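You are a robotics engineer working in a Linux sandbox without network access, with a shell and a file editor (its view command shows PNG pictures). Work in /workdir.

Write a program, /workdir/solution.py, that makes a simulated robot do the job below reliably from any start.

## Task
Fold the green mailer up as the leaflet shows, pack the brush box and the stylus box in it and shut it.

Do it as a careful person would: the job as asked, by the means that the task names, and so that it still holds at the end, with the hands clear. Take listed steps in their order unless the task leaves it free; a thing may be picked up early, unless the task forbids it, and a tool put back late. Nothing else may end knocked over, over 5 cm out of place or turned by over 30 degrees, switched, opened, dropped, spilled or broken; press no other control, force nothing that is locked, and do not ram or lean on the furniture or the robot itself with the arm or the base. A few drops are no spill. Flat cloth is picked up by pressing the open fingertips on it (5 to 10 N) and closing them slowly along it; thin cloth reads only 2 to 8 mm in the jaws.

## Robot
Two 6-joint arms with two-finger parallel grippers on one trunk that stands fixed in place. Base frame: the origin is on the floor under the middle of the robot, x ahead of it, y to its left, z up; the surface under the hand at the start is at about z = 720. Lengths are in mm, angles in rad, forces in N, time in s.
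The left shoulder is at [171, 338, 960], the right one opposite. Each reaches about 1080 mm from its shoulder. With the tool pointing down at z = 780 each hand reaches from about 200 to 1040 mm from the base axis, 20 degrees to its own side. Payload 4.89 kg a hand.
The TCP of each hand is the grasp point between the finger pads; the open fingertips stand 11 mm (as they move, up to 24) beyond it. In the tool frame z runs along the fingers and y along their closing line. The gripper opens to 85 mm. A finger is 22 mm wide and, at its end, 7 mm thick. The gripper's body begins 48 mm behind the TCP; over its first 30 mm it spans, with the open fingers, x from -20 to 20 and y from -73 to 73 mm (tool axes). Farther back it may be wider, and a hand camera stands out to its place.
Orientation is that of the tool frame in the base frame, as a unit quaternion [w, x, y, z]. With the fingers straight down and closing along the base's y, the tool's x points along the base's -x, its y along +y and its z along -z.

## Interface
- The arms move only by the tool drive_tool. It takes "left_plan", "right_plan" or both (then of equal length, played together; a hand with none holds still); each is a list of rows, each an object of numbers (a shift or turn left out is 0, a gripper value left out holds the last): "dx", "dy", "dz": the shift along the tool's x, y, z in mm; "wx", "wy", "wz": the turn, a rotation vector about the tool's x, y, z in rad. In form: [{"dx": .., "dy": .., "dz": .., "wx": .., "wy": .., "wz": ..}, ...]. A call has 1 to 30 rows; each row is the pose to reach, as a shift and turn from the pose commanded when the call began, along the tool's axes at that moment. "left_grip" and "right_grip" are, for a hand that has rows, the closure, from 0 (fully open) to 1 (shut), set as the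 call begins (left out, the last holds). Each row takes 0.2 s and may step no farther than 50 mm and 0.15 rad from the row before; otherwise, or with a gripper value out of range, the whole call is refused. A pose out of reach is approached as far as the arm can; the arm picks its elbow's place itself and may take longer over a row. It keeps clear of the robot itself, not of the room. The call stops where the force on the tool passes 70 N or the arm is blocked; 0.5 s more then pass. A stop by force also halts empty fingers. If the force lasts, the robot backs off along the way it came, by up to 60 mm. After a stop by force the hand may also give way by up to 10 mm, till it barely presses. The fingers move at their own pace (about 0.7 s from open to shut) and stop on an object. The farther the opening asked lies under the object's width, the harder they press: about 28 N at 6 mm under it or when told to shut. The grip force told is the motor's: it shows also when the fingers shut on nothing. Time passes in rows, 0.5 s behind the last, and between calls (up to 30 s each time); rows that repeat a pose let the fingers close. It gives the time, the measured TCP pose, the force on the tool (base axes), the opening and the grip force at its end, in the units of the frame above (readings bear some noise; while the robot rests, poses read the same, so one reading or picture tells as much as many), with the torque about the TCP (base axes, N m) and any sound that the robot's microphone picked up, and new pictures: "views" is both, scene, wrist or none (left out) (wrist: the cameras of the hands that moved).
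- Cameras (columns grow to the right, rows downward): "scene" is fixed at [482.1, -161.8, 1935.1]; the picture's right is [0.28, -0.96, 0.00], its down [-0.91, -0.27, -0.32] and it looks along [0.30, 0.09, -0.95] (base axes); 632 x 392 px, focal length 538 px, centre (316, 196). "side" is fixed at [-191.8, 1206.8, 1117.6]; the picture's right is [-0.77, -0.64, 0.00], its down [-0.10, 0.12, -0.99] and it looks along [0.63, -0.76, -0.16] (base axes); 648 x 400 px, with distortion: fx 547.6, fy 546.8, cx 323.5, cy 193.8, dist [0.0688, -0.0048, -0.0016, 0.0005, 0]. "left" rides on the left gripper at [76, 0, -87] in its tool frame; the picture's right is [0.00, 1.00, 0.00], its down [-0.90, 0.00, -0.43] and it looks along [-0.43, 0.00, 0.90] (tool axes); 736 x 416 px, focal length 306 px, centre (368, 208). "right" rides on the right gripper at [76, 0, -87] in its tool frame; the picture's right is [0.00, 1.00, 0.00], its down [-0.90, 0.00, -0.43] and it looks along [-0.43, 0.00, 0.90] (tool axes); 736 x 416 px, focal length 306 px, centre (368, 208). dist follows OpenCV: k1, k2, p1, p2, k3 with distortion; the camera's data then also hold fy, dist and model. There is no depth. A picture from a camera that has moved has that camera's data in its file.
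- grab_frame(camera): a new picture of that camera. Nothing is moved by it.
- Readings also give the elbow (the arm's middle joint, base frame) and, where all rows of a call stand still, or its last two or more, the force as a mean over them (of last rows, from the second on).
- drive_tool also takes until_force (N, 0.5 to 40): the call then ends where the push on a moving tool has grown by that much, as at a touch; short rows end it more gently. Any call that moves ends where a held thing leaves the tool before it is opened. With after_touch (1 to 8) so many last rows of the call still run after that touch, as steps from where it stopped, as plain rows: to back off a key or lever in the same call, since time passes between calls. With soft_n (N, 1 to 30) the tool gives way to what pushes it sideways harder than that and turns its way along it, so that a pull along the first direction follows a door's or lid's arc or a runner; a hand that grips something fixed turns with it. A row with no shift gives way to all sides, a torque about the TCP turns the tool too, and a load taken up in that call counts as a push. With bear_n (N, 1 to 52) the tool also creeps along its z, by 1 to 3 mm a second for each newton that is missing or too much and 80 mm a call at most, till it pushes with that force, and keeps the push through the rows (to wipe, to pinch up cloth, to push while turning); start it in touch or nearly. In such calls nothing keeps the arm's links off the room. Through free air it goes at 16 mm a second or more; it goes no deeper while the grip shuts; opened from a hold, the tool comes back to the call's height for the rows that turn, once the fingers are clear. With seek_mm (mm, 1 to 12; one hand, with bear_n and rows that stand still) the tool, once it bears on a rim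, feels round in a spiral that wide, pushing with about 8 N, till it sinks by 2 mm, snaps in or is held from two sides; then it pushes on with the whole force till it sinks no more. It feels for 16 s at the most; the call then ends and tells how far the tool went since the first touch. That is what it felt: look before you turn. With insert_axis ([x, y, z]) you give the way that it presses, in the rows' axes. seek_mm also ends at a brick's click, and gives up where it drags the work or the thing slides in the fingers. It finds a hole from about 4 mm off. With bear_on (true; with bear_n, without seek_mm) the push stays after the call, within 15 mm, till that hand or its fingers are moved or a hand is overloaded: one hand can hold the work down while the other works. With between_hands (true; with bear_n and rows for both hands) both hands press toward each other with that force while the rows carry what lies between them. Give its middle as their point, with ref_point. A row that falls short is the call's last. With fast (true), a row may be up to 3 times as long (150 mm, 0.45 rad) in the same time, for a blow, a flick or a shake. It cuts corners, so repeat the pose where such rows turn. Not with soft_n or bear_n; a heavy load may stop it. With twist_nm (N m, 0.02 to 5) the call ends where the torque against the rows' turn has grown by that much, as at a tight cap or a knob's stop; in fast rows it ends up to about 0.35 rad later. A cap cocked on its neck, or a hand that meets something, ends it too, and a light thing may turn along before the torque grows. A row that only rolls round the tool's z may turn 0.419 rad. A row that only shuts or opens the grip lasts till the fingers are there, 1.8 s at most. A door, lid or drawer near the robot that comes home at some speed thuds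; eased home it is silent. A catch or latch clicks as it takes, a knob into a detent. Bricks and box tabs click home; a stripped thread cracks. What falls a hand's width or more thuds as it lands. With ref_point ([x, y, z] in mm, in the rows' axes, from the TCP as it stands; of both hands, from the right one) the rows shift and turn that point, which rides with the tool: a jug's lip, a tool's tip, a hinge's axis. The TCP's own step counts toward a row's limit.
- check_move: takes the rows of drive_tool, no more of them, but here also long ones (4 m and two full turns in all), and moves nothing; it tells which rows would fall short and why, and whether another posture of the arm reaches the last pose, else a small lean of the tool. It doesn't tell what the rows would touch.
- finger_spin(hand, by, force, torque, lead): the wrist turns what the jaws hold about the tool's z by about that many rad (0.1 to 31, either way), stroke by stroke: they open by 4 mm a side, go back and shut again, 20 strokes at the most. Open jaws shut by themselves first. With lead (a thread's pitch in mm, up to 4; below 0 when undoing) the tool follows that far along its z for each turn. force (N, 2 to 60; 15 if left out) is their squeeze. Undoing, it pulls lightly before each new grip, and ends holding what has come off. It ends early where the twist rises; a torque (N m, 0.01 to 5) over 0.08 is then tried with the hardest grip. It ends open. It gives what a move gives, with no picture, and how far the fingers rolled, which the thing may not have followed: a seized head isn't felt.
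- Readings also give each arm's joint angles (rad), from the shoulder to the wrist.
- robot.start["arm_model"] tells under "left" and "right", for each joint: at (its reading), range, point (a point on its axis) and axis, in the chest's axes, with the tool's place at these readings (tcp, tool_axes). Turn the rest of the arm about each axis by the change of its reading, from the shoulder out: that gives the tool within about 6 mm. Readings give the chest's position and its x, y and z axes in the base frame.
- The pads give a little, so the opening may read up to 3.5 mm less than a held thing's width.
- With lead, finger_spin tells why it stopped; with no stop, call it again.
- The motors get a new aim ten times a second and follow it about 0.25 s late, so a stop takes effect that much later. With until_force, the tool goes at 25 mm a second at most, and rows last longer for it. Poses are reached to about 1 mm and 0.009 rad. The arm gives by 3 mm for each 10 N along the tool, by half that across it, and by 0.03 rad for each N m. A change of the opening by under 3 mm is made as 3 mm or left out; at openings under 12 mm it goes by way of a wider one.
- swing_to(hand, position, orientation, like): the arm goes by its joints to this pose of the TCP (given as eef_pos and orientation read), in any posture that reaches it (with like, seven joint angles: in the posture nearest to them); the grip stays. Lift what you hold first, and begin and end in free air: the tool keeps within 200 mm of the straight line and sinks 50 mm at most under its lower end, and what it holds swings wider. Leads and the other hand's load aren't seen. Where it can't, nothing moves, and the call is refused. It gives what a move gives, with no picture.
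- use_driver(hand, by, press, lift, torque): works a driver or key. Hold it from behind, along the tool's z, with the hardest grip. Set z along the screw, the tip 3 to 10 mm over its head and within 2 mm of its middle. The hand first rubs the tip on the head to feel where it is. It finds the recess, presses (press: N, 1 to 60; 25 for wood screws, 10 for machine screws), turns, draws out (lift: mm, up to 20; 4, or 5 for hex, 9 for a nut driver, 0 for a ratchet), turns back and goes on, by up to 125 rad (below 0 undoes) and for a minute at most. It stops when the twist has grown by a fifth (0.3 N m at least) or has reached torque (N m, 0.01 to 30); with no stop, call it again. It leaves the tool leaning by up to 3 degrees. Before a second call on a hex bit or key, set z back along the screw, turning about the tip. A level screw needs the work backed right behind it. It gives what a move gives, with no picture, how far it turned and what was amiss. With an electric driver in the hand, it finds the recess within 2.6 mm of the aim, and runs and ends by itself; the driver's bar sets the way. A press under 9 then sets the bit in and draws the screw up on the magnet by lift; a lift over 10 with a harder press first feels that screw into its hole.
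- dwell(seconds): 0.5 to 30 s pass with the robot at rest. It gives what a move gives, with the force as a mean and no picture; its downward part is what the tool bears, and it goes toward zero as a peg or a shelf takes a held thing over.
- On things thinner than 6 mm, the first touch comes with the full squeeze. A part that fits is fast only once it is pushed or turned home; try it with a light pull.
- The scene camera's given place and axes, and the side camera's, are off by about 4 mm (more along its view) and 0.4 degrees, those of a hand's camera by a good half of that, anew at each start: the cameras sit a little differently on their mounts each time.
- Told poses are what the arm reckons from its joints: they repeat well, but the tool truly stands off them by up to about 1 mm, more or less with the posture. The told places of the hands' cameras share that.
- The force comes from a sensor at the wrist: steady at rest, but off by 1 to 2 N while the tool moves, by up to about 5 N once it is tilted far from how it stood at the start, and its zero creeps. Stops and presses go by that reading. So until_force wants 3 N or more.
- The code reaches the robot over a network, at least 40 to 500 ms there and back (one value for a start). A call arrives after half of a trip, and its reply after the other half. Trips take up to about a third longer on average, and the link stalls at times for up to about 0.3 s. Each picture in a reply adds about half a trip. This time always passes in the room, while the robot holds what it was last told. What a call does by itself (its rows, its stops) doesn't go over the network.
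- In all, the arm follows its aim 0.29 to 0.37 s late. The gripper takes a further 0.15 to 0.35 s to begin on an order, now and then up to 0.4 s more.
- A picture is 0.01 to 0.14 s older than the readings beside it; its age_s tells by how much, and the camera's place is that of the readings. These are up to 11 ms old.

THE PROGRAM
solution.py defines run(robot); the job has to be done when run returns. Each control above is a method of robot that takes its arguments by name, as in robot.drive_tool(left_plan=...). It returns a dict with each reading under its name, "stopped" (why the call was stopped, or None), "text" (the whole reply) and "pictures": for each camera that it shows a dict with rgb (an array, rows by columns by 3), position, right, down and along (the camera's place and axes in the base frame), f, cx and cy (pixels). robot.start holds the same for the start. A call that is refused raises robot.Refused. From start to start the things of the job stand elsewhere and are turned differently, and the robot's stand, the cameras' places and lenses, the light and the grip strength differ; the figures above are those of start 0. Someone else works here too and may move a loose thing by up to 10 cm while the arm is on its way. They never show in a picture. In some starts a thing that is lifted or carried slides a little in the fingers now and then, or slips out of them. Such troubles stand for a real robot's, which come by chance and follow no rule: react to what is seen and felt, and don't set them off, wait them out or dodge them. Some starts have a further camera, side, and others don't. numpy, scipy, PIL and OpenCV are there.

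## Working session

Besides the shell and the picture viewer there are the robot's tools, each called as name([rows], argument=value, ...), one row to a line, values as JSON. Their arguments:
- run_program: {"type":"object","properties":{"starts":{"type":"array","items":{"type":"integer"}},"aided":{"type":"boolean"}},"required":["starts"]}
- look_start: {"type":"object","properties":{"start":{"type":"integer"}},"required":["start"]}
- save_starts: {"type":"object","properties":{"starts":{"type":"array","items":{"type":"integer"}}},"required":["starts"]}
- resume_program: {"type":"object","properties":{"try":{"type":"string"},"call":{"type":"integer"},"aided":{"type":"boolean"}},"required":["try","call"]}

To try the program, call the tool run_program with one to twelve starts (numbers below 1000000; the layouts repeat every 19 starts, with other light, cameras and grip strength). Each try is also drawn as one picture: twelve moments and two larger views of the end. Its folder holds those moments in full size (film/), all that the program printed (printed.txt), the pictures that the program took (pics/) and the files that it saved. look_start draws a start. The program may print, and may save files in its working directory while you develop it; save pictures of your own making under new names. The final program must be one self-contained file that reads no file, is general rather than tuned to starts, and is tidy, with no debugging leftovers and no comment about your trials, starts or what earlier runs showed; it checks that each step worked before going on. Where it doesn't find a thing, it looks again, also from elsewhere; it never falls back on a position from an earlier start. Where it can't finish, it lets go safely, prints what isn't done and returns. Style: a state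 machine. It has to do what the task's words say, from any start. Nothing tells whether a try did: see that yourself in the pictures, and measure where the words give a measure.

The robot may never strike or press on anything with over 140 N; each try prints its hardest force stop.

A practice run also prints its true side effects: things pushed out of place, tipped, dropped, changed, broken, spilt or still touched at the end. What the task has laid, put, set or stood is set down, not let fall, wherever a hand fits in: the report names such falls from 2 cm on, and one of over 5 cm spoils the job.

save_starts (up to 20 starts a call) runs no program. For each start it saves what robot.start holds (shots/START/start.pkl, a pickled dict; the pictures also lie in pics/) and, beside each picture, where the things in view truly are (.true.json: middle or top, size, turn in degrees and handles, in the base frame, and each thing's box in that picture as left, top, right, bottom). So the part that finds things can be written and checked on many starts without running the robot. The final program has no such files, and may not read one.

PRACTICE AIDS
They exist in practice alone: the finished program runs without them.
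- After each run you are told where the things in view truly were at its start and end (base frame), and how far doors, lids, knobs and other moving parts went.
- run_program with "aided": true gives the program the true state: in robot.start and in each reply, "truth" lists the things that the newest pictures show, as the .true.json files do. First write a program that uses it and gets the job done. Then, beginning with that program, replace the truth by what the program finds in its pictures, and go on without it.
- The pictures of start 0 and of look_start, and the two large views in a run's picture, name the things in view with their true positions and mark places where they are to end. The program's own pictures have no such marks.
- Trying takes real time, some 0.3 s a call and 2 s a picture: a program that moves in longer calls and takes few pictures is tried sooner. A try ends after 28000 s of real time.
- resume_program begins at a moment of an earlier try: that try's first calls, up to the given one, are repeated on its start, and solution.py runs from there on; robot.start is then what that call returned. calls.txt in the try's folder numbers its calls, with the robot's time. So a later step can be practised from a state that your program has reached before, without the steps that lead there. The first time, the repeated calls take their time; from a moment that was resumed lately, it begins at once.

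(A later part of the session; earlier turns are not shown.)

```bash
cd /workdir && md5sum solution.py tmp/final_v2.py && ls dev && ls | head -50 && wc -l solution.py && ls -d */078* 2>/dev/null
```

```text
b44604b365bf8c93bebe5f04a8352d57  solution.py
b44604b365bf8c93bebe5f04a8352d57  tmp/final_v2.py
_res.py
arm.py
blank.py
core.py
dry.py
ed.py
fake.py
fold.py
h1.py
h2.py
hand.py
job.py
ld.py
log.py
machine.py
mk.sh
model.py
mont.py
old
pack.py
paths.py
r240.py
rs.py
rsm.py
see.py
sm.py
tr.sh
x1.py
__pycache__
dev
pics
runs
shots
solution.py
start0
tmp
1767 solution.py
runs/078_start70
runs/078_start71
runs/078_start72
runs/078_start73
runs/078_start74
runs/078_start75
runs/078_start76
runs/078_start77
runs/078_start78
runs/078_start79
runs/078_start85
runs/078_start86
```

```bash
cd /workdir/dev && cat core.py && cat fold.py
```

```text
"""Folds a card mailer from its flat blank, packs two small boxes in it and shuts it."""
import math
import re
from collections import Counter, namedtuple
from functools import partial

import cv2
import numpy as np
from scipy.optimize import least_squares
from scipy.spatial.transform import Rotation

HANDS = ("left", "right")
OTHER = {"left": "right", "right": "left"}
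UP = np.array([0.0, 0.0, 1.0])
KEYS = ("dx", "dy", "dz", "wx", "wy", "wz")


def unit(v):
    v = np.asarray(v, float)
    return v / np.linalg.norm(v)


def pose(position=(0, 0, 0), axes=None):
    t = np.eye(4)
    t[:3, 3] = position
    if axes is not None:
        t[:3, :3] = axes
    return t


def axes_of(z, x):
    z = unit(z)
    x = unit(np.asarray(x, float) - z * np.dot(x, z))
    return np.column_stack([x, np.cross(z, x), z])


def turn(axis, degrees, about=(0, 0, 0)):
    r = Rotation.from_rotvec(unit(axis) * math.radians(degrees)).as_matrix()
    about = np.asarray(about, float)
    return pose(about - r @ about, r)


def shift(x=0.0, y=0.0, z=0.0):
    return pose((x, y, z))


def apply(t, points):
    return np.asarray(points, float) @ t[:3, :3].T + t[:3, 3]


def rotvec(a, b):
    return Rotation.from_matrix(a[:3, :3].T @ b[:3, :3]).as_rotvec()


def blend(a, b, s):
    r = a[:3, :3] @ Rotation.from_rotvec(rotvec(a, b) * s).as_matrix()
    return pose(a[:3, 3] + s * (b[:3, 3] - a[:3, 3]), r)


class Trouble(Exception):
    """A step did not go as planned."""


class Rig:
    """The two arms, driven by whole poses."""

    def __init__(self, robot):
        self.robot = robot
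        self.last = robot.start
        self.aim = {h: self.measured(h) for h in HANDS}
        self.clicks = 0
        self.carried = None

    def measured(self, hand):
        w, x, y, z = self.last[hand + "_orientation"]
        return pose(self.last[hand + "_eef_pos"], Rotation.from_quat([x, y, z, w]).as_matrix())

    def force(self, hand):
        return np.array(self.last[hand + "_wrist_force"], float)

    def gap(self, hand):
        return self.last[hand + "_finger_gap"]

    def squeeze(self, hand):
        return self.last[hand + "_grip_force"]

    def sync(self, *hands):
        for hand in hands:
            self.aim[hand] = self.measured(hand)

    def note(self, reply):
        self.last = reply
        self.clicks += any(line.startswith("heard") and "click" in line for line in reply["text"].splitlines())

    def dwell(self, seconds):
        self.note(self.robot.dwell(seconds=seconds))

    def move(self, left=None, right=None, step=40.0, swing=0.13, rest=0, views=None, **options):
        """Goes straight by each hand's poses, step mm and swing rad a row at most, and stays for rest rows.

        Tells why the robot stopped early, if it did."""
        ways = {h: [self.aim[h], *np.reshape(w, (-1, 4, 4))] for h, w in zip(HANDS, (left, right)) if w is not None}
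        rows = {h: [] for h in ways}
        for k in range(1, max(map(len, ways.values()))):
            legs = {h: (w[min(k, len(w)) - 1], w[min(k, len(w) - 1)]) for h, w in ways.items()}
            parts = max(max(np.linalg.norm((b - a)[:3, 3]) / step, np.linalg.norm(rotvec(a, b)) / swing) for a, b in legs.values())
            parts = max(1, math.ceil(parts - 1e-6))
            for hand, (a, b) in legs.items():
                rows[hand] += [blend(a, b, (i + 1) / parts) for i in range(parts)]
        rows = {h: r + r[-1:] * rest for h, r in rows.items()}
        count = max(map(len, rows.values()))
        for first in range(0, count, 30):
            call = dict(options, views=views) if views and first + 30 >= count else dict(options)
            for hand in rows:
                a = self.aim[hand]
                call[hand + "_plan"] = [dict(zip(KEYS, map(float, [*((b - a)[:3, 3] @ a[:3, :3]), *rotvec(a, b)])))
                                        for b in rows[hand][first:first + 30]]
            self.note(self.robot.drive_tool(**call))
            if stopped := self.last["stopped"]:
                wanted = dict(self.aim)
                self.sync(*HANDS)
                if "blocked" in stopped or max(np.linalg.norm(self.force(h)) for h in HANDS) > 65:
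                    raise Trouble(stopped)
                if "left the tool" in stopped and not self.carried:
                    done = first + int(re.search(r"\d+", stopped)[0]) - 1
                    wanted.update({h: r[done:] for h, r in rows.items()})
                    return self.move(**wanted, step=step, swing=swing, views=views, **options)
                return stopped
            for hand in rows:
                self.aim[hand] = rows[hand][first:first + 30][-1]
                short = np.linalg.norm((self.measured(hand) - self.aim[hand])[:3, 3])
                if short > 25 or short > 1.5 and hand + " hand out of reach" in self.last["text"]:
                    self.sync(hand)
                if short > 25:
                    raise Trouble("the %s arm fell short of its pose" % hand)
        return None


# ---------------------------------------------------------------- folding

WINGS = ("left wing", "right wing")


class Folding(Placing):
    """A crease keeps only a part of a fold, so each panel is bent far beyond its angle and held there for a while."""

    keep = 0.575

    def overbend(self, attempt):
        return min(90 / self.keep + 6 * attempt, 166.0)

    def bear_on_table(self, hand, t):
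        """The height over a pose at which the fingers just bear on the table, and the force read in free air."""
        idle, height = self.force(hand), 0.0
        for _ in range(3):
            height -= 2.8
            self.work(**{hand: raised(t, height)}, step=4, rest=3)
            borne = (self.force(hand) - idle)[2]
            if borne > 3:
                return height + SOFTNESS * (borne - 2.0), idle
        return -1.5, idle

    def lift_edge(self, hand, edge, first, last, seconds, newtons, gap=0.0):
        """Butts the fingertips against a panel's cut edge and carries it up by friction, so that it stays raised."""
        first = first if first > 5 else 0.0
        beside = edge(first, -8)
        self.enter(**{hand: [raised(beside, 20), raised(beside, 5)], hand + "_grip": closure(gap)}, rest=3)
        height, idle = (-4.0, self.force(hand)) if first else self.bear_on_table(hand, beside)
        self.work(**{hand: raised(beside, height)}, rest=1)
        depth, holding = SOFTNESS * newtons, self.local(OTHER[hand])
        for _ in range(5):
            brace = shift(*(0.45 * depth * beside[:3, 0] * (1, 1, 0))) @ holding
            self.work(**{hand: raised(edge(first, depth), height), OTHER[hand]: brace}, step=4, rest=3)
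            push = (self.force(hand) - idle) @ self.aim[hand][:3, 0]
            if push > 0.85 * newtons:
                break
            depth += min(0.45 * (newtons - push), 3.0)
        else:
            raise Trouble("the edge of the card was not felt")
        way = [raised(edge(a, depth), height) for a in sweep(first, last, 5)[1:]]
        self.work(**{hand: way[:3]}, step=2)
        self.work(**{hand: way[3:] or way[-1]}, step=5, rest=1)
        self.dwell(seconds)
        self.work(**{hand: edge(last, -8), OTHER[hand]: holding}, step=10)
        self.leave(**{hand: []})

    def bend(self, hand, push, first, last, back_to, seconds=8.0):
        """Pushes a panel over, holds it so that its crease sets, and lets it come back gently."""
        self.work(**{hand: [push(a) for a in sweep(first, last, 12)]}, step=15, rest=1)
        self.dwell(seconds)
        self.work(**{hand: [push(a) for a in sweep(last, back_to, 15)[1:]]}, step=20)

    def lift_lid(self, attempt):
        self.hold("floor from the front")
        angle = 36 + 4 * attempt
        self.lift_edge("left", lid_edge, self.angle("lid"), angle, 5, 12)
        self.box.update(back=0.0, lid=0.4 * angle)
        self.look({"lid": (0, 40)})

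    def lift_back(self, attempt):
        """Reaches under the raised lid and pushes it up by its root, which raises the back wall."""
        self.hold("floor from the front")
        way = lid_scoop(self.angle("lid"))
        self.enter(left=way[:1], left_grip=1)
        self.work(left=way[1:], step=10)
        self.bend("left", lid_push, 62, 105, 50)
        self.box.update(back=105 * self.keep, lid=14.0, tuck=0.0)
        self.leave(left=[shift(-90, 60) @ lid_push(50)])
        self.look({"back": (0, 100), "lid": (0, 90)}, [dict(back=0.0)])

    def lift_front(self, attempt):
        self.hold("floor from the left")
        angle = min(62 + 6 * attempt, 80)
        self.lift_edge("right", front_edge, self.angle("front"), angle, 3, (10.5, 12.5, 9)[attempt % 3], FORK)
        self.box["front"] = 0.45 * angle
        self.look({"front": (0, 60)})

    def fold_wall(self, wall, angle, seconds=8.0):
        hand, first = ("left", 55) if wall == "back" else ("right", 21)
        self.enter(**{hand: [behind(wall)], hand + "_grip": 1})
        self.bend(hand, lambda a: wall_push(wall, a), first, angle, 70, seconds)
        self.leave(**{hand: [behind(wall)]})

    def fold_front(self, attempt):
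        self.hold("floor from the left")
        self.fold_wall("front", self.overbend(attempt))
        self.box.update({"front": 90.0, "left front ear": -20.0, "right front ear": -20.0})
        self.look({"front": (20, 110), "left front ear+right front ear": (-30, 0)})

    def fold_back(self, attempt):
        self.hold("right flap")
        self.fold_wall("back", self.overbend(attempt))
        self.box.update({"back": 88.0, "lid": 5.0, "left back ear": -6.0, "right back ear": -6.0})
        self.look({"back": (50, 110), "lid": (-20, 40)})

    def hold_front(self, hand):
        """Pinches the front wall, and by it slides the mailer back to where the other hand works best."""
        self.hold("front wall, " + hand)
        self.box["front"] = 90.0
        place = self.work_place if hand == "right" and "left" not in self.facts else WORK_PLACE
        off, turned = self.off_from(place)
        if off > 7 or turned > 3:
            t = self.local(hand)
            self.box.update(x=place[0], y=place[1], yaw=WORK_YAW)
            self.work(**{hand: t}, step=8, swing=0.04, rest=2)
            self.look()

    def fold_ear(self, side, wall, attempt):
        self.hold_front(OTHER[side])
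        name = "%s %s ear" % (side, wall)
        first = min(self.angle(name), 60) - 17

        def push(angle):
            return ear_push(side, wall, self.box, angle)
        self.enter(**{side: [aside(side, push(first)), push(first)], side + "_grip": 1})
        self.bend(side, push, first, self.overbend(attempt), 65)
        self.box[name] = 90.0
        self.leave(**{side: [aside(side, push(65))]})
        self.look({"back": (60, 100), name: (-20, 120)})

    def straighten_back(self, attempt):
        """Pushing the ears in leans the back wall out again, and then their tips stand too high for the side walls."""
        self.hold_front("right")
        self.fold_wall("back", 96 + 3 * attempt, 1 + 4 * attempt)
        self.box["back"] = 85.0
        self.look({"back": (60, 100)})

    def lift_side(self, side, attempt):
        self.hold_front(OTHER[side])
        self.lift_edge(side, side_edge(side), self.angle(side + " outer"), 86, 5 + 4 * attempt, 8.5)
        self.box.update(side_angles(side, 43.0, 0.0, 0.0))
        self.look({side + " outer": (0, 70)})

    def roll_side(self, side, attempt):
        """Stands the outer wall up and rolls the inner wall over the ears, between the two fingers."""
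        self.hold_front(OTHER[side])
        clicks, (lead, way, gaps) = self.clicks, roll_way(side, self.bend_of(side) > 45)
        self.enter(**{side: lead, side + "_grip": closure(gaps[0])})
        for gap, t, after in zip(gaps, way, way[1:] + way[-1:]):
            self.work(**{side: [t, t, t, after], side + "_grip": closure(gap if gap > 10 else 3)}, step=12, rest=1)
        for height in (0.0, 2.5, 5.0, 0.0, 5.0):
            if 11.5 < self.gap(side) < 25:
                self.work(**{side: raised(way[-1], height), side + "_grip": 1}, rest=5)
        self.work(**{side: way[-1], side + "_grip": closure(32)}, rest=4)
        self.box.update(side_angles(side, 90.0, 90.0, 90.0))
        self.leave(**{side: [raised(way[-1], 60)]})
        self.see_side(side, clicks)

    def see_side(self, side, clicks):
        if self.clicks > clicks:
            self.settle_side(side)
        self.look(rivals=[] if side in self.facts else [side_angles(side, *a) for a in ((45, 40, 40), (50, 15, 70))])

    def bend_of(self, side):
        return self.angle(side + " top") + self.angle(side + " inner")

    def rolled(self, side):
        return self.angle(side + " outer") > 78 and self.bend_of(side) > 160

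    def settle_side(self, side):
        folds = {**side_angles(side, 90.0, 90.0, 90.0), side + " front ear": 90.0, side + " back ear": 90.0}
        if OTHER[side] in self.facts:
            folds.update(front=90.0, back=89.0)
        self.box.update(folds)
        self.settled.update(folds)
        self.facts.add(side)

    def seat_side(self, side, attempt):
        """Presses on the wall's top till the tab clicks into the floor."""
        self.hold_front(OTHER[side])
        clicks, top = self.clicks, shift(SIDES[side] * (0, -2.5, 2.5, 0)[attempt % 4]) @ wall_top(side)
        self.enter(**{side: [raised(top, 20)], side + "_grip": 1})
        self.press(side, top, min(20 + 10 * attempt, 45))
        self.leave(**{side: [raised(top, 20)]})
        self.see_side(side, clicks)

    def lean_lid(self, degrees, attempt):
        """Bends the lid back by that much beyond the wall; till the sides stand, a back ear keeps the wall up meanwhile."""
        if "back" in self.settled:
            self.hold_front("left")
        else:
            self.hold("back ear")
        back, lid = self.angle("back"), self.angle("lid")
        last = degrees + 8 * attempt
        self.enter(right=[lid_prop(back, lid + 15) @ shift(z=-40), lid_prop(back, lid + 15)], right_grip=1)
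        self.bend("right", lambda a: lid_prop(back, -a), -lid - 15, last, 0.6 * last - 25, 6)
        self.box["lid"] = 6 - 0.6 * last
        self.leave(right=[self.local("right") @ shift(z=-40)])
        self.look({"lid": (-60, 20)})
        self.release()

    def lid_under(self, degrees):
        return self.angle("back") + self.angle("lid") < degrees

    def fold_wings(self, attempt):
        """Folds both wings in, and lowers the lid by them till the side walls keep them."""
        self.release()
        if attempt:
            self.settled -= set(WINGS)
            self.look({"lid": (-40, 95), **dict.fromkeys(WINGS, (0, 90))})
        back, lid = self.angle("back"), self.angle("lid")
        upright, lowered, eased = LID_UPRIGHT - back, 150 + 3 * attempt - back, 135 + 3 * attempt - back
        wings = {h: self.angle(h + " wing") for h in HANDS}

        def both(*stages, away=0.0, newtons=0.0):
            return {h: [pressed(wing_grip(h, back, a, wings[h] + share * (92 - wings[h])) @ shift(z=-away), newtons)
                        for a, share in stages] for h in HANDS}

        def grips(gap):
            return {h + "_grip": closure(gap) for h in HANDS}
        self.enter(**{h: both((lid, 0), away=45)[h] + both((lid, 0))[h] for h in HANDS}, **grips(38), rest=1)
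        self.work(**both(*((a, 0) for a in sweep(lid, max(lid, upright)))), step=10)
        lid = max(lid, upright)
        self.work(**both((lid, 0)), **grips(0), rest=6)
        if not all(0.6 < self.gap(h) < 7 for h in HANDS):
            raise Trouble("a wing is not between the fingers")
        self.work(**both(*((a, 0) for a in sweep(lid, upright, 4)), newtons=7), step=10, rest=1)
        self.work(**both(*((upright, s) for s in np.linspace(0, 1, 17)), newtons=7), rest=1)
        self.work(**both(*((a, 1) for a in sweep(upright, lowered, 4)), newtons=3), rest=1)
        self.dwell(8)
        self.work(**both(*((a, 1) for a in sweep(lowered, eased, 4))))
        ends = {h: wing_grip(h, back, eased, 87) for h in HANDS}
        self.work(**ends, rest=2)
        self.work(**ends, **grips(44), rest=5)
        self.box.update(dict.fromkeys(WINGS, 87.0), lid=eased - 8)
        self.leave(**{h: [t @ shift(z=-110)] for h, t in ends.items()})
        self.look({"lid": (0, 95), **dict.fromkeys(WINGS, (45, 90))})
        if self.wings_in():
            self.box.update(dict.fromkeys(WINGS, 87.0))
            self.settled.update(WINGS)

    def wings_in(self):
        return self.angle("lid") > 29 and all(self.angle(wing) > 72 for wing in WINGS)

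    def fold_tuck(self, attempt):
        """Butts the tuck's end edge toward the lid's hinge and sweeps it round its crease."""
        self.hold("back wall")
        back, lid, tuck = map(self.angle, ("back", "lid", "tuck"))
        self.enter(right=[raised(tuck_end(back, lid, tuck, -18), 20), tuck_end(back, lid, tuck, -12)], right_grip=1, rest=2)
        idle, depth = self.force("right"), 0.0
        for depth in (0.0, 2.5, 5.0, 7.5) if tuck < 15 else ():
            self.work(right=tuck_end(back, lid, tuck, depth), step=5, rest=2)
            if (self.force("right") - idle) @ self.aim["right"][:3, 0] > 10:
                break
        lids = lambda a: np.interp(a, (tuck, tuck + 25), (lid, 136 - back))
        self.work(right=[tuck_end(back, lids(a), a, np.interp(a, (0, 30, 80), (depth + 1, depth + 2, 1))) for a in sweep(tuck, 112, 6)], step=6, rest=1)
        self.dwell(5)
        self.work(right=[tuck_end(back, 136 - back, a) for a in sweep(112, 60, 12)] + [tuck_end(back, 136 - back, 60, -15)], step=10)
        self.box.update(lid=130 - back, tuck=66.0)
        self.leave(right=[raised(tuck_end(back, 136 - back, 60, -25), 50)])
        self.look({"lid": (0, 95), "tuck": (0, 120)})

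    def shut_lid(self, attempt):
        """Leads the tuck in behind the front wall and presses the lid down level."""
        self.hold("back wall")
        back, lid, tuck = map(self.angle, ("back", "lid", "tuck"))
        entered = 159 - back
        if lid < 72 or tuck < 88:
            way = [straddle(back, lid, a) for a in sweep(tuck - 15, 122)]
            self.enter(right=[raised(way[0], 15)], right_grip=closure(STRADDLE))
            self.work(right=way + [straddle(back, a, 122) for a in sweep(lid, entered, 4)], step=8)
            self.work(right=[lid_press(back, entered + 1, lean) for lean in sweep(40, -18)], step=8)
        else:
            entered = lid - 8
            self.enter(right=[lid_press(back, entered, back + entered - 180)], right_grip=closure(STRADDLE))
        way = [lid_press(back, a, back + a - 180) for a in sweep(entered + 2, 182.5 + attempt - back, 3)]
        self.work(right=way, step=4, until_force=20, rest=1)
        self.dwell(5)
        self.box.update(lid=180 - back, tuck=90.0)
        self.leave(right=[])
        self.release()
        self.go(left=rear_pose(), left_grip=0, rest=2, views="wrist")
        gape = lid_gape(corrected(self.views("left")[0], self.box), floor_pose(self.box))
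        self.leave(left=[])
        self.box.update(lid=180 - back - gape, tuck=90 + gape)
        if gape < 3:
            self.facts.add("shut")
        elif gape > 20:
            self.look({"lid": (0, 75), "tuck": (0, 120)}, [dict(lid=55.0, tuck=70.0)])
```

```bash
cd /workdir && ls runs/078_start75 runs/078_start75/pics | head -120 && cat runs/078_start75/printed.txt && cut -c1-160 runs/078_start75/calls.txt | sed -n 120,232p
```

```text
runs/078_start75:
calls.txt
film
film.png
pics
printed.txt
solution.py

runs/078_start75/pics:
000_left.json
000_left.png
000_right.json
000_right.png
000_scene.json
000_scene.png
000_side.json
000_side.png
001_left.json
001_left.png
002_left.json
002_left.png
015_left.json
015_left.png
016_left.json
016_left.png
016_right.json
016_right.png
018_left.json
018_left.png
018_right.json
018_right.png
028_left.json
028_left.png
028_right.json
028_right.png
031_left.json
031_left.png
031_right.json
031_right.png
032_left.json
032_left.png
032_right.json
032_right.png
039_left.json
039_left.png
039_right.json
039_right.png
041_left.json
041_left.png
041_right.json
041_right.png
042_left.json
042_left.png
042_right.json
042_right.png
044_left.json
044_left.png
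044_right.json
044_right.png
045_left.json
045_left.png
045_right.json
045_right.png
064_left.json
064_left.png
072_left.json
072_left.png
074_right.json
074_right.png
075_left.json
075_left.png
091_right.json
091_right.png
098_right.json
098_right.png
099_left.json
099_left.png
101_right.json
101_right.png
112_left.json
112_left.png
113_right.json
113_right.png
114_left.json
114_left.png
114_right.json
114_right.png
124_right.json
124_right.png
130_right.json
130_right.png
132_left.json
132_left.png
133_right.json
133_right.png
143_left.json
143_left.png
149_left.json
149_left.png
151_left.json
151_left.png
156_left.json
156_left.png
159_right.json
159_right.png
160_left.json
160_left.png
171_right.json
171_right.png
172_left.json
172_left.png
173_right.json
173_right.png
189_left.json
189_left.png
207_left.json
207_left.png
213_left.json
213_left.png
215_right.json
not done: seat the right side; lean the lid back; pack the brush box; make room; pack the stylus box; fold the wings; fold the tuck; shut the lid
120 416.1 s drive_tool
121 422.0 s drive_tool
122 424.1 s drive_tool
123 427.3 s drive_tool
124 427.6 s grab_frame
125 432.3 s drive_tool
126 433.7 s drive_tool
127 436.0 s drive_tool
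128 437.4 s drive_tool
129 438.9 s drive_tool
130 442.7 s drive_tool
131 445.8 s drive_tool
132 452.5 s dwell
133 453.9 s drive_tool
134 458.2 s drive_tool
135 463.3 s drive_tool
136 463.6 s grab_frame
137 467.8 s drive_tool
138 470.4 s drive_tool
139 471.7 s drive_tool
140 475.1 s drive_tool
141 476.9 s drive_tool
142 478.2 s drive_tool
143 480.2 s drive_tool
144 481.9 s drive_tool
145 485.7 s drive_tool
146 492.5 s drive_tool
147 493.6 s drive_tool
148 499.3 s dwell
149 500.5 s drive_tool
150 503.2 s drive_tool
151 507.5 s drive_tool
152 509.9 s drive_tool
153 512.4 s drive_tool
154 514.4 s drive_tool
155 516.9 s drive_tool
156 518.9 s drive_tool
157 521.3 s drive_tool
158 524.0 s drive_tool
159 526.4 s drive_tool
160 528.6 s drive_tool
161 531.3 s drive_tool
162 532.3 s drive_tool
163 535.6 s drive_tool
164 536.6 s drive_tool
165 538.7 s drive_tool
166 541.0 s drive_tool
167 545.4 s drive_tool
168 549.4 s drive_tool
169 550.8 s drive_tool
170 552.9 s drive_tool
171 554.3 s drive_tool
172 558.2 s drive_tool
173 560.2 s drive_tool
174 563.4 s drive_tool
175 563.7 s grab_frame
176 567.0 s drive_tool
177 569.8 s drive_tool
178 571.1 s drive_tool
179 574.5 s drive_tool
180 576.4 s drive_tool
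181 577.6 s drive_tool
182 579.7 s drive_tool
183 583.5 s drive_tool
184 590.4 s drive_tool
185 591.4 s drive_tool
186 597.2 s dwell
187 598.4 s drive_tool
188 601.1 s drive_tool
189 605.4 s drive_tool
190 608.0 s drive_tool
191 610.4 s drive_tool
192 612.5 s drive_tool
193 615.0 s drive_tool
194 617.0 s drive_tool
195 620.4 s drive_tool
196 622.8 s drive_tool
197 625.2 s drive_tool
198 628.0 s drive_tool
199 629.0 s drive_tool
200 631.5 s drive_tool
201 634.1 s drive_tool
202 636.4 s drive_tool
203 639.5 s drive_tool
204 644.0 s drive_tool
205 645.7 s drive_tool
206 645.9 s grab_frame
207 649.7 s drive_tool
208 651.2 s drive_tool
209 653.2 s drive_tool
210 654.7 s drive_tool
211 658.5 s drive_tool
212 662.0 s drive_tool
213 663.5 s drive_tool
214 665.7 s drive_tool
215 667.2 s drive_tool
216 668.6 s drive_tool
217 670.0 s drive_tool
218 673.9 s drive_tool
219 677.4 s drive_tool
220 678.8 s drive_tool
221 681.1 s drive_tool
222 682.5 s drive_tool
223 686.4 s drive_tool
224 689.9 s drive_tool
225 691.4 s drive_tool
226 693.8 s drive_tool
227 695.3 s drive_tool
228 699.1 s drive_tool
229 702.0 s drive_tool
230 703.9 s drive_tool
231 705.5 s drive_tool
232 707.7 s drive_tool
```

```bash
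cd /workdir/dev && cat job.py machine.py
```

```text
# ---------------------------------------------------------------- moving about the mailer and looking at it

TABLE = 720.0
WORK_PLACE, WORK_YAW = np.array([678.0, -24.0]), -58.0


class Bench(Rig):
    """What is known of the things on the table, and the moves that every step is made of."""

    def __init__(self, robot):
        super().__init__(robot)
        self.arms = {h: Arm(robot.start["arm_model"][h], np.array(robot.start["chest position"])) for h in HANDS}
        self.box = dict(x=0.0, y=0.0, z=TABLE, yaw=0.0)
        self.items = {}
        self.level = {}
        self.settled = set()
        self.facts = set()
        self.held = None
        self.room = 0.0

    def floor(self, hand=None):
        """The mailer's frame, at the height at which this hand feels the table."""
        return floor_pose(dict(self.box, z=self.level.get(hand, self.box["z"])))

    def local(self, hand):
        return np.linalg.inv(self.floor(hand)) @ self.aim[hand]

    def off_from(self, place):
        """How far the mailer is from a working place, in mm and in degrees."""
        return np.linalg.norm(place - (self.box["x"], self.box["y"])), abs(wrap(WORK_YAW - self.box["yaw"]))

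    def angle(self, panel):
        return self.box.get(panel, 0.0)

    def within_reach(self, hand, build, toward=None):
        """build(lean, toward), with the least lean (toward the shoulder, unless told) that brings the pose within reach."""
        arm = self.arms[hand]
        toward = bearing(arm.points[0] - build(0, 0)[:3, 3]) if toward is None else toward
        for lean in range(0, 50, 4):
            if arm.reaches(t := build(lean, toward)):
                return t
        raise Trouble("a place is out of the %s hand's reach" % hand)

    def nearer(self, hand, t):
        """A pose, drawn toward the shoulder as far as it takes to reach it."""
        arm = self.arms[hand]
        step = 15 * heading(bearing(arm.points[0] - t[:3, 3]))
        return next((p for k in range(20) if arm.reaches(p := shift(*(k * step)) @ t)), t)

    def lifted(self, hand, height):
        """The hand's pose, with the fingertips at least that high over the table."""
        return self.nearer(hand, raised(self.aim[hand], max(0.0, TABLE + height - tip_of(self.aim[hand])[2])))

    def above(self, hand, t):
        """High over a pose in the mailer's frame, or as near to that as the arm reaches."""
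        floor = self.floor(hand)
        return np.linalg.inv(floor) @ self.nearer(hand, floor @ raised(t, max(0.0, 245 - tip_of(t)[2])))

    def travel(self, left=None, right=None, **options):
        """Moves through free air by the given poses."""
        ways = {}
        for hand, goals in zip(HANDS, (left, right)):
            if goals is not None:
                goals = [self.aim[hand], *np.reshape(goals, (-1, 4, 4))]
                ways[hand] = [passage(hand, a, b) for a, b in zip(goals, goals[1:])]
        for legs in zip(*ways.values()):
            count = max(map(len, legs))
            for leg in legs:
                leg += leg[-1:] * (count - len(leg))
        return self.move(**{h: sum(legs, []) for h, legs in ways.items()}, step=45, swing=0.14, **options)

    def framed(self, ways):
        return {k: self.floor(k) @ np.array(v) if k in HANDS else v for k, v in ways.items()}

    def go(self, **ways):
        """travel(), with poses in the mailer's frame."""
        return self.travel(**self.framed(ways))

    def work(self, **ways):
        """move(), with poses in the mailer's frame."""
        return self.move(**self.framed(ways))

    def enter(self, **ways):
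        """Comes down from above on the first of each hand's poses, and goes on by the others."""
        return self.go(**{k: [self.above(k, v[0]), *v] if k in HANDS else v for k, v in ways.items()})

    def leave(self, **ways):
        """Goes by each hand's poses, then straight up and to where it sees the mailer."""
        self.go(**{h: [*v, self.above(h, (v or [self.local(h)])[-1]), look_pose(h)] for h, v in ways.items()}, rest=2, views="wrist")
        self.sync(*(h for h in ways if np.linalg.norm((self.measured(h) - self.aim[h])[:3, 3]) > 1.8))

    def stand_back(self, hand):
        if tip_of(self.local(hand))[0] * SIDES[hand] < 240:
            self.go(**{hand: [self.above(hand, self.local(hand)), rest_pose(hand)]})

    def press(self, hand, t, newtons):
        """Sets the fingertips down at a touching pose and bears on it with that force."""
        self.work(**{hand: raised(t, 6)}, rest=2)
        idle = self.force(hand)[2]
        self.work(**{hand: [t, pressed(t, newtons)]}, step=5, rest=2)
        for _ in range(4):
            missing = newtons - (self.force(hand)[2] - idle)
            if abs(missing) < 0.25 * newtons:
                return
            self.move(**{hand: pressed(self.aim[hand], min(missing, 12.0))}, step=5, rest=2)
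        raise Trouble("the %s hand finds nothing firm to bear on" % hand)

    def hold(self, name):
        """Has one hand keep the mailer in place in the way named, unless it does so already."""
        if self.held == name:
            return
        self.release()
        hand, t, way, gap, newtons, pinch = HOLDS[name]
        self.enter(**{hand: way + [t] * pinch, hand + "_grip": closure(gap)}, rest=1)
        self.held = name
        if pinch:
            self.work(**{hand: t, hand + "_grip": 1}, rest=6)
            if not 0.6 < self.gap(hand) < 7:
                raise Trouble("the front wall is not between the fingers")
            self.work(**{hand: pressed(t, newtons)}, rest=1)
        elif newtons:
            self.press(hand, t, newtons)
        else:
            self.work(**{hand: t}, step=5)

    def release(self):
        """Takes the holding hand away, and looks where the mailer has come to rest."""
        if self.held:
            hand, t, way, gap, _, pinch = HOLDS[self.held]
            if pinch:
                self.work(**{hand: t, hand + "_grip": closure(gap)}, rest=4)
            self.held = None
            self.leave(**{hand: way[::-1]})
            self.look()

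    def views(self, *cameras):
        """The newest pictures of these cameras, with the grippers blanked out."""
        found = []
        for camera in cameras:
            picture = (self.last.get("pictures") or {}).get(camera) or self.robot.grab_frame(camera=camera)["pictures"][camera]
            view = corrected(dict(picture, camera=camera), self.box)
            hidden = np.zeros(view["rgb"].shape[:2], np.uint8)
            for hand in HANDS:
                for part in gripper_parts(self.gap(hand))[:11 if hand == camera else None]:
                    corners = apply(self.measured(hand), part)
                    if ((corners - view["position"]) @ view["along"]).min() > 5:
                        cv2.fillConvexPoly(hidden, cv2.convexHull(project(view, corners).astype(np.int32)), 1)
            hidden = cv2.dilate(hidden, np.ones((7, 7), np.uint8)) > 0
            green, evidence = greenness(view["rgb"])
            found.append(dict(picture, camera=camera, hidden=hidden, green=np.where(hidden, np.nan, green), evidence=evidence * ~hidden))
        return found

    def measure(self, views, state, doubts, slack=3.0):
        """The state that fits the views best, from a guess at it, and the share of its edges that are seen."""
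        state = scan(views, state, doubts)
        free = dict(x=slack, y=slack, yaw=slack / 2, **{n: 4.0 for n in PANELS if n in state and n not in self.settled})
        state, tally = fit(views, state, free, (15, 10, 7, 5, 3, 2, 2)[slack < 10:])
        return state, agreement(tally)

    def look(self, doubts=(), rivals=(), slack=3.0):
        """Measures the mailer with the free hands' cameras.

        doubts gives the whole range for panels that may stand anywhere; rivals are other guesses at the angles."""
        views = self.views(*(h for h in HANDS if not self.held or h != HOLDS[self.held].hand))
        guesses = [self.box] + [{**self.box, **rival} for rival in rivals]
        found = [self.measure(views, guess, dict(doubts), slack) for guess in guesses]
        if max(share for _, share in found) < 0.35:
            yaws = self.box["yaw"] + np.arange(-60, 61, 4)
            wider = views + self.views("scene")
            found += [self.measure(views, search_mailer(wider, guess, yaws)[1], dict(doubts), 10.0) for guess in guesses]
        state, share = max(found, key=lambda f: likeness(views, f[0]))
        if share < 0.22:
            raise Trouble("the mailer does not show where it should")
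        self.box = state


# ---------------------------------------------------------------- the state machine

State = namedtuple("State", "name done act tries needs", defaults=(3, None))


def build_states(job):
    """The states in their order. Each acts till its check holds; needs names an earlier state whose check must still hold."""
    def known(fact):
        return lambda: fact in job.facts

    def over(panel, degrees):
        return lambda: job.angle(panel) > degrees

    states = [
        State("find the mailer", known("found"), job.find_mailer, 4),
        State("find the boxes", lambda: len(job.items) == 2, job.find_items, 4),
        State("clear the way", lambda: not job.obstacles(), job.clear_the_way, 6, "find the boxes"),
        State("place the blank", job.in_place, job.place_blank, 9),
        State("calibrate the cameras", known("calibrated"), job.calibrate, 3, "place the blank"),
        State("lift the lid", over("lid", 8), job.lift_lid, 4),
        State("lift the back wall", over("back", 40), job.lift_back, 3, "lift the lid"),
        State("lift the front wall", over("front", 20), job.lift_front, 7),
        State("fold the front wall", over("front", 76), job.fold_front, 3, "lift the front wall"),
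        State("fold the back wall", over("back", 79), job.fold_back),
    ]
    for side in ("right", "left"):
        for wall in ("back", "front"):
            ear = "%s %s ear" % (side, wall)
            states.append(State("fold the " + ear, over(ear, 70), partial(job.fold_ear, side, wall)))
    states += [State("straighten the back wall", over("back", 82), job.straighten_back),
               State("clear the wings of the side flaps", partial(job.lid_under, 93), partial(job.lean_lid, 22))]
    for side in HANDS:
        lift, roll = "lift the %s side" % side, "roll the %s side" % side
        states += [State(lift, over(side + " outer", 33), partial(job.lift_side, side), 4, "straighten the back wall"),
                   State(roll, partial(job.rolled, side), partial(job.roll_side, side), 3, lift),
                   State("seat the %s side" % side, known(side), partial(job.seat_side, side), 4, roll)]
    return states + [
        State("lean the lid back", partial(job.lid_under, 70), partial(job.lean_lid, 62)),
        State("pack the brush box", known(BRUSH), partial(job.pack, BRUSH), 5),
        State("make room", lambda: job.room > 6, job.make_room, 4),
        State("pack the stylus box", known(STYLUS), partial(job.pack, STYLUS), 5),
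        State("fold the wings", job.wings_in, job.fold_wings, 4),
        State("fold the tuck", over("tuck", 48), job.fold_tuck, 4, "fold the wings"),
        State("shut the lid", known("shut"), job.shut_lid, 4, "fold the tuck"),
    ]


def recover(job):
    for _ in range(2):
        try:
            return job.recover()
        except (Trouble, job.robot.Refused) as trouble:
            print("while letting go:", trouble)


def run(robot):
    job = Job(robot)
    states = build_states(job)
    names = [state.name for state in states]
    index, attempts = 0, Counter()
    while index < len(states):
        state = states[index]
        if state.done():
            index += 1
        elif state.needs and not states[names.index(state.needs)].done():
            index = names.index(state.needs)
        elif attempts[state.name] == state.tries:
            recover(job)
            print("not done:", "; ".join(names[index:]))
            return
        else:
            attempts[state.name] += 1
            try:
                state.act(attempts[state.name] - 1)
            except (Trouble, robot.Refused) as trouble:
                print("%s: %s" % (state.name, trouble))
                recover(job)
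    print("the mailer is folded, packed and shut")
```

```bash
cd /workdir && cat tmp/probe.py; cat dev/tr.sh; cd dev; ./tr.sh 71_67 "roll the left side" "lean the lid back" | cut -c1-260 | head -90
```

```text
import pickle
import numpy as np
def run(robot):
    s = robot.start
    print(s["text"][:700])
    print({k: v for k, v in s.items() if k in ("stopped",)}, list((s.get("pictures") or {})))
    more = {c: robot.grab_frame(camera=c) for c in ("scene", "left", "right")}
    pickle.dump(dict(start=dict(s), more=more), open("probe.pkl", "wb"))
#!/bin/sh
# tr.sh 35_7 [from-regex] [to-regex] [width]: trace excerpt; without regex only states and looks
d=$(ls -d /workdir/runs/$(printf %03d ${1%_*})_start$(case $1 in *_*) echo ${1#*_};; *) echo '*';; esac) | head -1)
if [ -z "$2" ]; then grep -E "^(==|  look|!!)" $d/trace.txt | cut -c1-${4:-220}; else sed -n "/$2/,/${3:-^XXX}/p" $d/trace.txt | grep -v " views:" | sed 's/<[a-z_]*:[0-9]*\(<[a-z_:0-9<]*\)\? / /; s/; the commanded pose.*//; s/stopped in //' | cut -c1-${4:-200}; fi
== roll the left side #1 call 140 t442
141 t446.5 enter:955 L16 p[-193.3   -6.3   37.3] f[-1.8 -2.7 -0.5] g76.2 R0 p[ 31.6 -52.2  31.9] f[-1.4  1.1  5.9] g3.0
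142 t448.8 roll_side:1318 L8 p[-157.2   -6.7   59.9] f[-1.5 -2.2 -0.2] g76.2 R0 p[ 31.7 -52.2  31.9] f[-0.9  1.   5.5] g3.0
143 t451.0 roll_side:1318 L8 p[-117.9   -7.3   76.3] f[-1.9 -2.3 -0.1] g76.2 R0 p[ 31.7 -52.2  31.9] f[-0.7  1.   5.5] g3.0
144 t452.9 roll_side:1318 L6 p[-102.1   -7.    67.6] f[-3.1 -3.3  1.6] g77.0 R0 p[ 31.9 -52.2  31.9] f[-0.6  1.5  5.5] g3.0
145 t455.2 roll_side:1318 L6 p[-85.1  -7.2  64. ] f[-3.3 -1.7  0.9] g85.5 R0 p[ 32.1 -52.2  31.8] f[0.7 1.1 5.5] g3.0
146 t457.1 roll_side:1318 L6 p[-75.   -8.6  58.2] f[-2.3 -1.8  1.1] g85.1 R0 p[ 32.1 -52.2  31.8] f[0.8 1.3 5.2] g3.0
147 t459.5 roll_side:1318 L6 p[-69.2  -9.3  48.2] f[-0.4 -1.2  0.9] g70.3 R0 p[ 32.1 -52.2  31.8] f[0.3 1.7 4.9] g3.0
148 t461.8 roll_side:1318 L6 p[-69.2  -9.5  37.9] f[ 0.1 -0.6  2.1] g59.6 R0 p[ 32.1 -52.1  31.7] f[0.8 1.3 5.6] g3.0
149 t464.1 roll_side:1318 L6 p[-71.6 -10.3  24.6] f[ 1.  -1.6  1.4] g48.1 R0 p[ 32.1 -52.1  31.7] f[0.2 1.1 5.2] g3.0
150 t466.4 roll_side:1318 L5 p[-77.6 -10.3  14.9] f[ 1.3 -0.5  0.5] g35.1 STOP row 5 (left hand): the held thing left the tool
151 t467.3 roll_side:1318 L1 p[-76.6 -10.   15.5] f[ 1.4 -1.1  0.2] g35.1 R1 p[ 31.8 -52.   31.8] f[-0.5 -0.4  6.7] g3.0
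152 t469.8 roll_side:1318 L5 p[-79.8 -10.6  14.4] f[ 1.5 -0.1 -0.4] g24.4 STOP row 5 (left hand): the held thing left the tool
153 t470.7 roll_side:1318 L1 p[-80.6 -10.1  15. ] f[ 6.3 -1.2 -1.6] g24.8 R1 p[ 30.3 -51.9  31.7] f[-3.2  0.9  6.7] g3.3
154 t472.8 roll_side:1318 L5 p[-83.8 -10.1  15.8] f[ 3.8  0.  -0.8] g16.6 R0 p[ 30.5 -52.   31.7] f[-2.4  0.9  6.3] g3.3
155 t475.0 roll_side:1318 L5 p[-85.5  -9.3  15.8] f[-1.6  0.8 -0.5] g9.2 R0 p[ 31.8 -52.1  31.8] f[0.5 0.6 5.7] g3.0
156 t477.1 roll_side:1322 L5 p[-84.8 -10.2  16.9] f[ 0.1 -1.  -0.9] g31.4 R0 p[ 31.8 -52.1  31.8] f[0.8 0.8 5.9] g3.0
157 t481.4 leave:959 L18 p[-133.8  -65.8  291.2] f[-0.  -1.2 -0.4] g31.4 R0 p[ 31.8 -52.1  31.8] f[0.8 0.7 5.8] g3.0
  look(0.2s) 157: F=90(-1) B=85(-2) lid=-8(+2) lfe=90(-0) lo=90(-0) lt=79(+11) li=100(-10) rfe=92(-2) rbe=91(-2) x=690(+1.2) y=-25(+0.2) yaw=-58(+0.1) tuck=?(-0) lbe=?(81)
== seat the left side #1 call 157 t481
158 t485.1 enter:955 L14 p[-83.8  -7.7  83.1] f[-0.1 -1.5  0.3] g0.0 R0 p[ 31.3 -52.9  31.8] f[0.3 0.5 6.1] g3.0
159 t486.4 press:968 L3 p[-83.9  -8.   68.8] f[ 0.2 -1.4 -0.3] g0.0 R0 p[ 31.3 -52.9  31.8] f[0.6 0.8 5.9] g3.0
160 t488.2 press:970 L6 p[-83.   -7.6  62.6] f[-0.5 -3.7 13.2] g0.0 R0 p[ 31.3 -52.9  31.8] f[0.9 1.7 5.3] g3.0 | heard: click
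161 t489.5 press:975 L3 p[-82.9  -7.6  62.3] f[-0.5 -2.1 16.5] g0.0 R0 p[ 31.3 -52.9  31.8] f[1.1 1.6 5.2] g3.0
162 t493.1 leave:959 L15 p[-134.4  -65.2  290. ] f[ 0.1 -1.4 -0.5] g0.0 R0 p[ 31.4 -52.8  31.7] f[0.8 0.8 5.9] g3.0
  look(0.1s) 162: F=90(-1) B=88(-1) lid=-8(+2) lt=95(-5) li=85(+5) rfe=92(-2) rbe=91(-2) x=690(+1.2) y=-25(+0.0) yaw=-58(-0.3) tuck=?(-1)
== lift the right side #1 call 162 t493
163 t494.9 release:1001 R5 p[ 33.1 -50.7  32.3] f[ 0.9  1.  -1.3] g30.0
164 t498.0 leave:959 R12 p[135.4 -66.1 290.8] f[ 0.3  0.7 -0.2] g30.0
  look(0.1s) 165: F=90(-1) lid=-8(+1) tuck=-0(-0) lt=95(-5) li=85(+5) rfe=92(-2) rbe=91(-3) x=689(+1.0) y=-25(+0.7) yaw=-58(+0.1) B=?(88)
166 t501.1 enter:955 L11 p[-33.3 -51.5  32.6] f[-0.5 -1.8  0.2] g30.0
167 t503.6 hold:987 L7 p[-33.1 -51.5  31.8] f[-0.4 -1.8  0.2] g3.0
168 t504.7 hold:990 L2 p[-33.  -51.5  31.9] f[-1.1 -2.2  6.3] g3.0
169 t506.1 hold_front:1283 L4 p[-32.6 -50.6  32.1] f[ 0.1 -0.3  5. ] g3.0
  look(0.1s) 170: F=90(-1) B=88(-1) lid=-8(+1) lt=95(-5) li=85(+5) rfe=92(-3) rbe=91(-4) x=679(+0.2) y=-24(+0.7) yaw=-58(-0.1) tuck=?(0)
171 t509.6 enter:955 L0 p[-32.7 -52.2  32. ] f[-0.4 -1.3  5.6] g3.0 R13 p[229.3 -20.1   5.3] f[0.1 0.3 0.6] g0.0
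172 t511.2 bear_on_table:1195 L0 p[-32.7 -52.3  32. ] f[ 0.2 -0.8  4.3] g3.0 R5 p[229.2 -19.9   0.1] f[-1.  -1.4  6.5] g0.0
173 t512.3 lift_edge:1207 L0 p[-32.7 -52.3  32. ] f[-0.8 -1.1  5.3] g3.0 R2 p[229.2 -19.9   0.1] f[-0.6 -0.9  4.2] g0.0
174 t514.2 lift_edge:1211 L6 p[-32.6 -52.5  32. ] f[-4.1 -1.2  5.1] g3.0 R6 p[220.6 -20.1   0.2] f[7.2 0.7 2.6] g0.0
175 t515.6 lift_edge:1211 L4 p[-32.6 -52.5  32. ] f[-7.1 -2.9  6.2] g3.0 R4 p[220.5 -20.    0.2] f[9.8 0.4 3.7] g0.0
176 t519.3 lift_edge:1219 L0 p[-32.7 -52.4  31.9] f[-7.3 -2.5  6. ] g3.0 R15 p[215.6 -20.1  28.8] f[ 5. -0.  1.] g0.0
177 t526.0 lift_edge:1220 L0 p[-31.6 -52.   31.8] f[-2.1 -1.7  5.3] g3.0 R30 p[108.8 -19.8 117.4] f[0.9 0.1 0.9] g0.0
178 t526.9 lift_edge:1220 L0 p[-31.6 -52.   31.8] f[-2.6 -1.8  5.5] g3.0 R1 p[108.8 -19.7 117.2] f[0.8 0.1 1. ] g0.0
179 t532.4 lift_edge:1221 L0 p[-31.5 -52.   31.7] f[-2.2 -1.6  4.7] g3.0
180 t533.5 lift_edge:1222 L2 p[-31.8 -52.   31.6] f[ 1.2 -1.7  5. ] g3.0 R2 p[109.5 -20.4 130.3] f[-0.5  0.2  0. ] g0.0
181 t536.0 leave:959 L0 p[-32.1 -52.1  31.5] f[-0.8 -1.4  4.8] g3.0 R9 p[135.2 -66.4 289.3] f[ 0.   0.6 -0.3] g0.0
  look(0.2s) 181: F=90(-0) B=88(-1) lid=-8(+0) lt=95(-5) li=85(+5) rfe=92(-3) rbe=91(-5) ro=43(-0) x=679(-0.3) y=-24(+1.0) yaw=-58(-0.2) tuck=?(1) rt=?(2) ri=?(1)
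== roll the right side #1 call 181 t536
182 t540.0 enter:955 L0 p[-31.6 -51.5  31.5] f[ 0.7 -1.7  5. ] g3.0 R16 p[192.4  -6.7  37.6] f[ 1.9  1.3 -1.3] g77.0
183 t542.3 roll_side:1318 L0 p[-31.6 -51.5  31.4] f[-0.9 -1.3  4.6] g3.0 R8 p[157.   -6.6  60.9] f[ 2.2  1.3 -1.6] g77.0
184 t544.6 roll_side:1318 L0 p[-31.6 -51.5  31.4] f[-0.6 -1.6  5.1] g3.0 R8 p[117.   -7.2  77.3] f[ 2.3  1.9 -1.4] g77.0
185 t546.4 roll_side:1318 L0 p[-31.7 -51.5  31.4] f[ 0.1 -1.4  4.5] g3.0 R6 p[102.2  -6.7  68.1] f[3.1 1.4 0.9] g77.3
186 t548.7 roll_side:1318 L0 p[-31.8 -51.5  31.3] f[-0.7 -1.2  4.8] g3.0 R6 p[84.7 -7.8 64.6] f[ 3.4  0.9 -0.6] g85.5
187 t550.8 roll_side:1318 L0 p[-31.9 -51.4  31.3] f[-0.8 -1.6  4.8] g3.0 R6 p[73.8 -8.3 59.1] f[2.8 1.9 0.3] g85.1
188 t553.2 roll_side:1318 L0 p[-31.8 -51.4  31.3] f[-0.9 -1.6  5. ] g3.0 R6 p[68.9 -8.8 49. ] f[1.  1.1 1.1] g70.3
189 t555.5 roll_side:1318 R6 p[68.1 -9.1 38.4] f[0.5 0.8 1.9] g59.6
190 t557.7 roll_side:1318 R6 p[70.4 -9.8 25.1] f[-1.2  1.6  2. ] g48.1
191 t560.4 roll_side:1318 R5 p[ 76.5 -10.1  15.7] f[-1.3  0.3  1.5] g35.5 STOP row 5 (right hand): the held thing left the tool
192 t561.2 roll_side:1318 L1 p[-32.5 -52.1  31.3] f[-0.7 -1.9  4.7] g3.0 R1 p[ 76.4 -10.1  15.9] f[-1.6  0.1  1.4] g35.5
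193 t564.3 roll_side:1318 R5 p[ 79.2 -10.4  14.3] f[-0.5  1.3  0.3] g25.2 STOP row 5 (right hand): the held thing left the tool
194 t565.9 roll_side:1318 L1 p[-30.7 -52.   31.2] f[-0.1 -1.3  1. ] g3.0 R1 p[ 79.7 -10.4  14.5] f[-1.   0.6  0.6] g25.2 STOP row 1 (right hand): the held thing left the tool
195 t566.7 roll_side:1318 L1 p[-30.3 -51.9  31.1] f[ 5.  -0.   3.5] g3.3 R1 p[ 80.4 -10.1  14.6] f[-6.8 -0.2  0.8] g25.2
196 t568.8 roll_side:1318 L0 p[-31.2 -52.1  31.1] f[ 2.3 -1.   3.7] g3.3 R5 p[83.5 -9.8 14.9] f[-4.7  0.1  1.2] g17.0
197 t570.7 roll_side:1318 L0 p[-32.2 -52.2  31.2] f[-1.9 -1.7  3.8] g3.0 R5 p[85.9 -9.8 14.9] f[2.5 0.1 0.2] g9.2
198 t572.7 roll_side:1322 R5 p[85.5 -9.9 15.9] f[ 0.1  0.2 -0.2] g31.4
199 t577.0 leave:959 L0 p[-32.1 -52.1  31.1] f[-0.4 -1.3  3.9] g3.0 R18 p[134.7 -65.4 291. ] f[-0.1  0.9 -0.4] g31.4 | heard: click
  look(0.1s) 199: lid=-8(-1) lt=94(-4) li=85(+5) rt=80(+10) ri=99(-9) x=678(-0.2) y=-24(+1.6) yaw=-58(-0.6) tuck=?(2)
== lean the lid back #1 call 199 t577
```

```bash
cd /workdir && ls runs/078_start75/pics | grep png | tail -22; cat dev/paths.py | sed -n '/def roll_way/,/^def /p'; cat dev/mont.py | head -30
```

```text
149_left.png
151_left.png
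156_left.png
159_right.png
160_left.png
171_right.png
172_left.png
173_right.png
189_left.png
207_left.png
213_left.png
215_right.png
216_left.png
230_right.png
247_right.png
249_right.png
255_right.png
262_right.png
267_right.png
273_right.png
277_left.png
277_right.png
def roll_way(side, bent):
    """The poses that lead to a side flap, and the poses and openings that roll it. A bent flap is stood up by the outer finger."""
    s, stages = SIDES[side], ROLL[4:] if bent else ROLL
    way, gaps = [roll_over(side, *stage) for stage in stages], [stage[3] for stage in stages]
    if not bent:
        return [shift(35 * s) @ way[0], way[0]], way, gaps
    slack = [s * tip_of(t, gap)[0] + gap / 2 * abs(t[0, 1]) - SIDE_X - 2 for t, gap in zip(way, gaps)]
    way = [shift(-s * max(0.0, x)) @ t for t, x in zip(way, slack)]
    beside = shift(40 * s, 0, -9) @ way[0]
    return [beside @ shift(z=-60), beside], way, gaps


def wall_top(side):
import sys,cv2,numpy as np,glob,os
# usage: mont.py run cols scale name1 name2 ...   (name may have :x0,y0,x1,y1 crop)
run=sorted(glob.glob('/workdir/runs/%03d_start%s'%(int(sys.argv[1].split('_')[0]),(sys.argv[1].split('_')+['*'])[1])))[0];cols=int(sys.argv[2]);sc=float(sys.argv[3])
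ims=[]
for n in sys.argv[4:]:
    n,_,c=n.partition(':')
    fs=sorted(glob.glob(f'{run}/pics/{n}.png')+glob.glob(f'{run}/{n}.png'))
    for f in fs:
        im=cv2.imread(f)
        if f.endswith(('left.png','right.png')): im=cv2.rotate(im,cv2.ROTATE_180)
        if c: x0,y0,x1,y1=map(int,c.split(','));im=im[y0:y1,x0:x1]
        im=cv2.resize(im,None,fx=sc,fy=sc,interpolation=cv2.INTER_CUBIC if sc>1 else cv2.INTER_AREA)
        im=(255*(im/255.)**0.8).astype('u1')
        cv2.putText(im,os.path.basename(f)[:-4],(3,14),0,.5,(0,255,255),1);ims.append(im)
H=max(i.shape[0] for i in ims);W=max(i.shape[1] for i in ims)
ims=[cv2.copyMakeBorder(i,0,H-i.shape[0],0,W-i.shape[1],0) for i in ims]
while len(ims)%cols:ims.append(ims[0]*0)
cv2.imwrite('/workdir/tmp/a.png',np.vstack([np.hstack(ims[i:i+cols]) for i in range(0,len(ims),cols)]))
```

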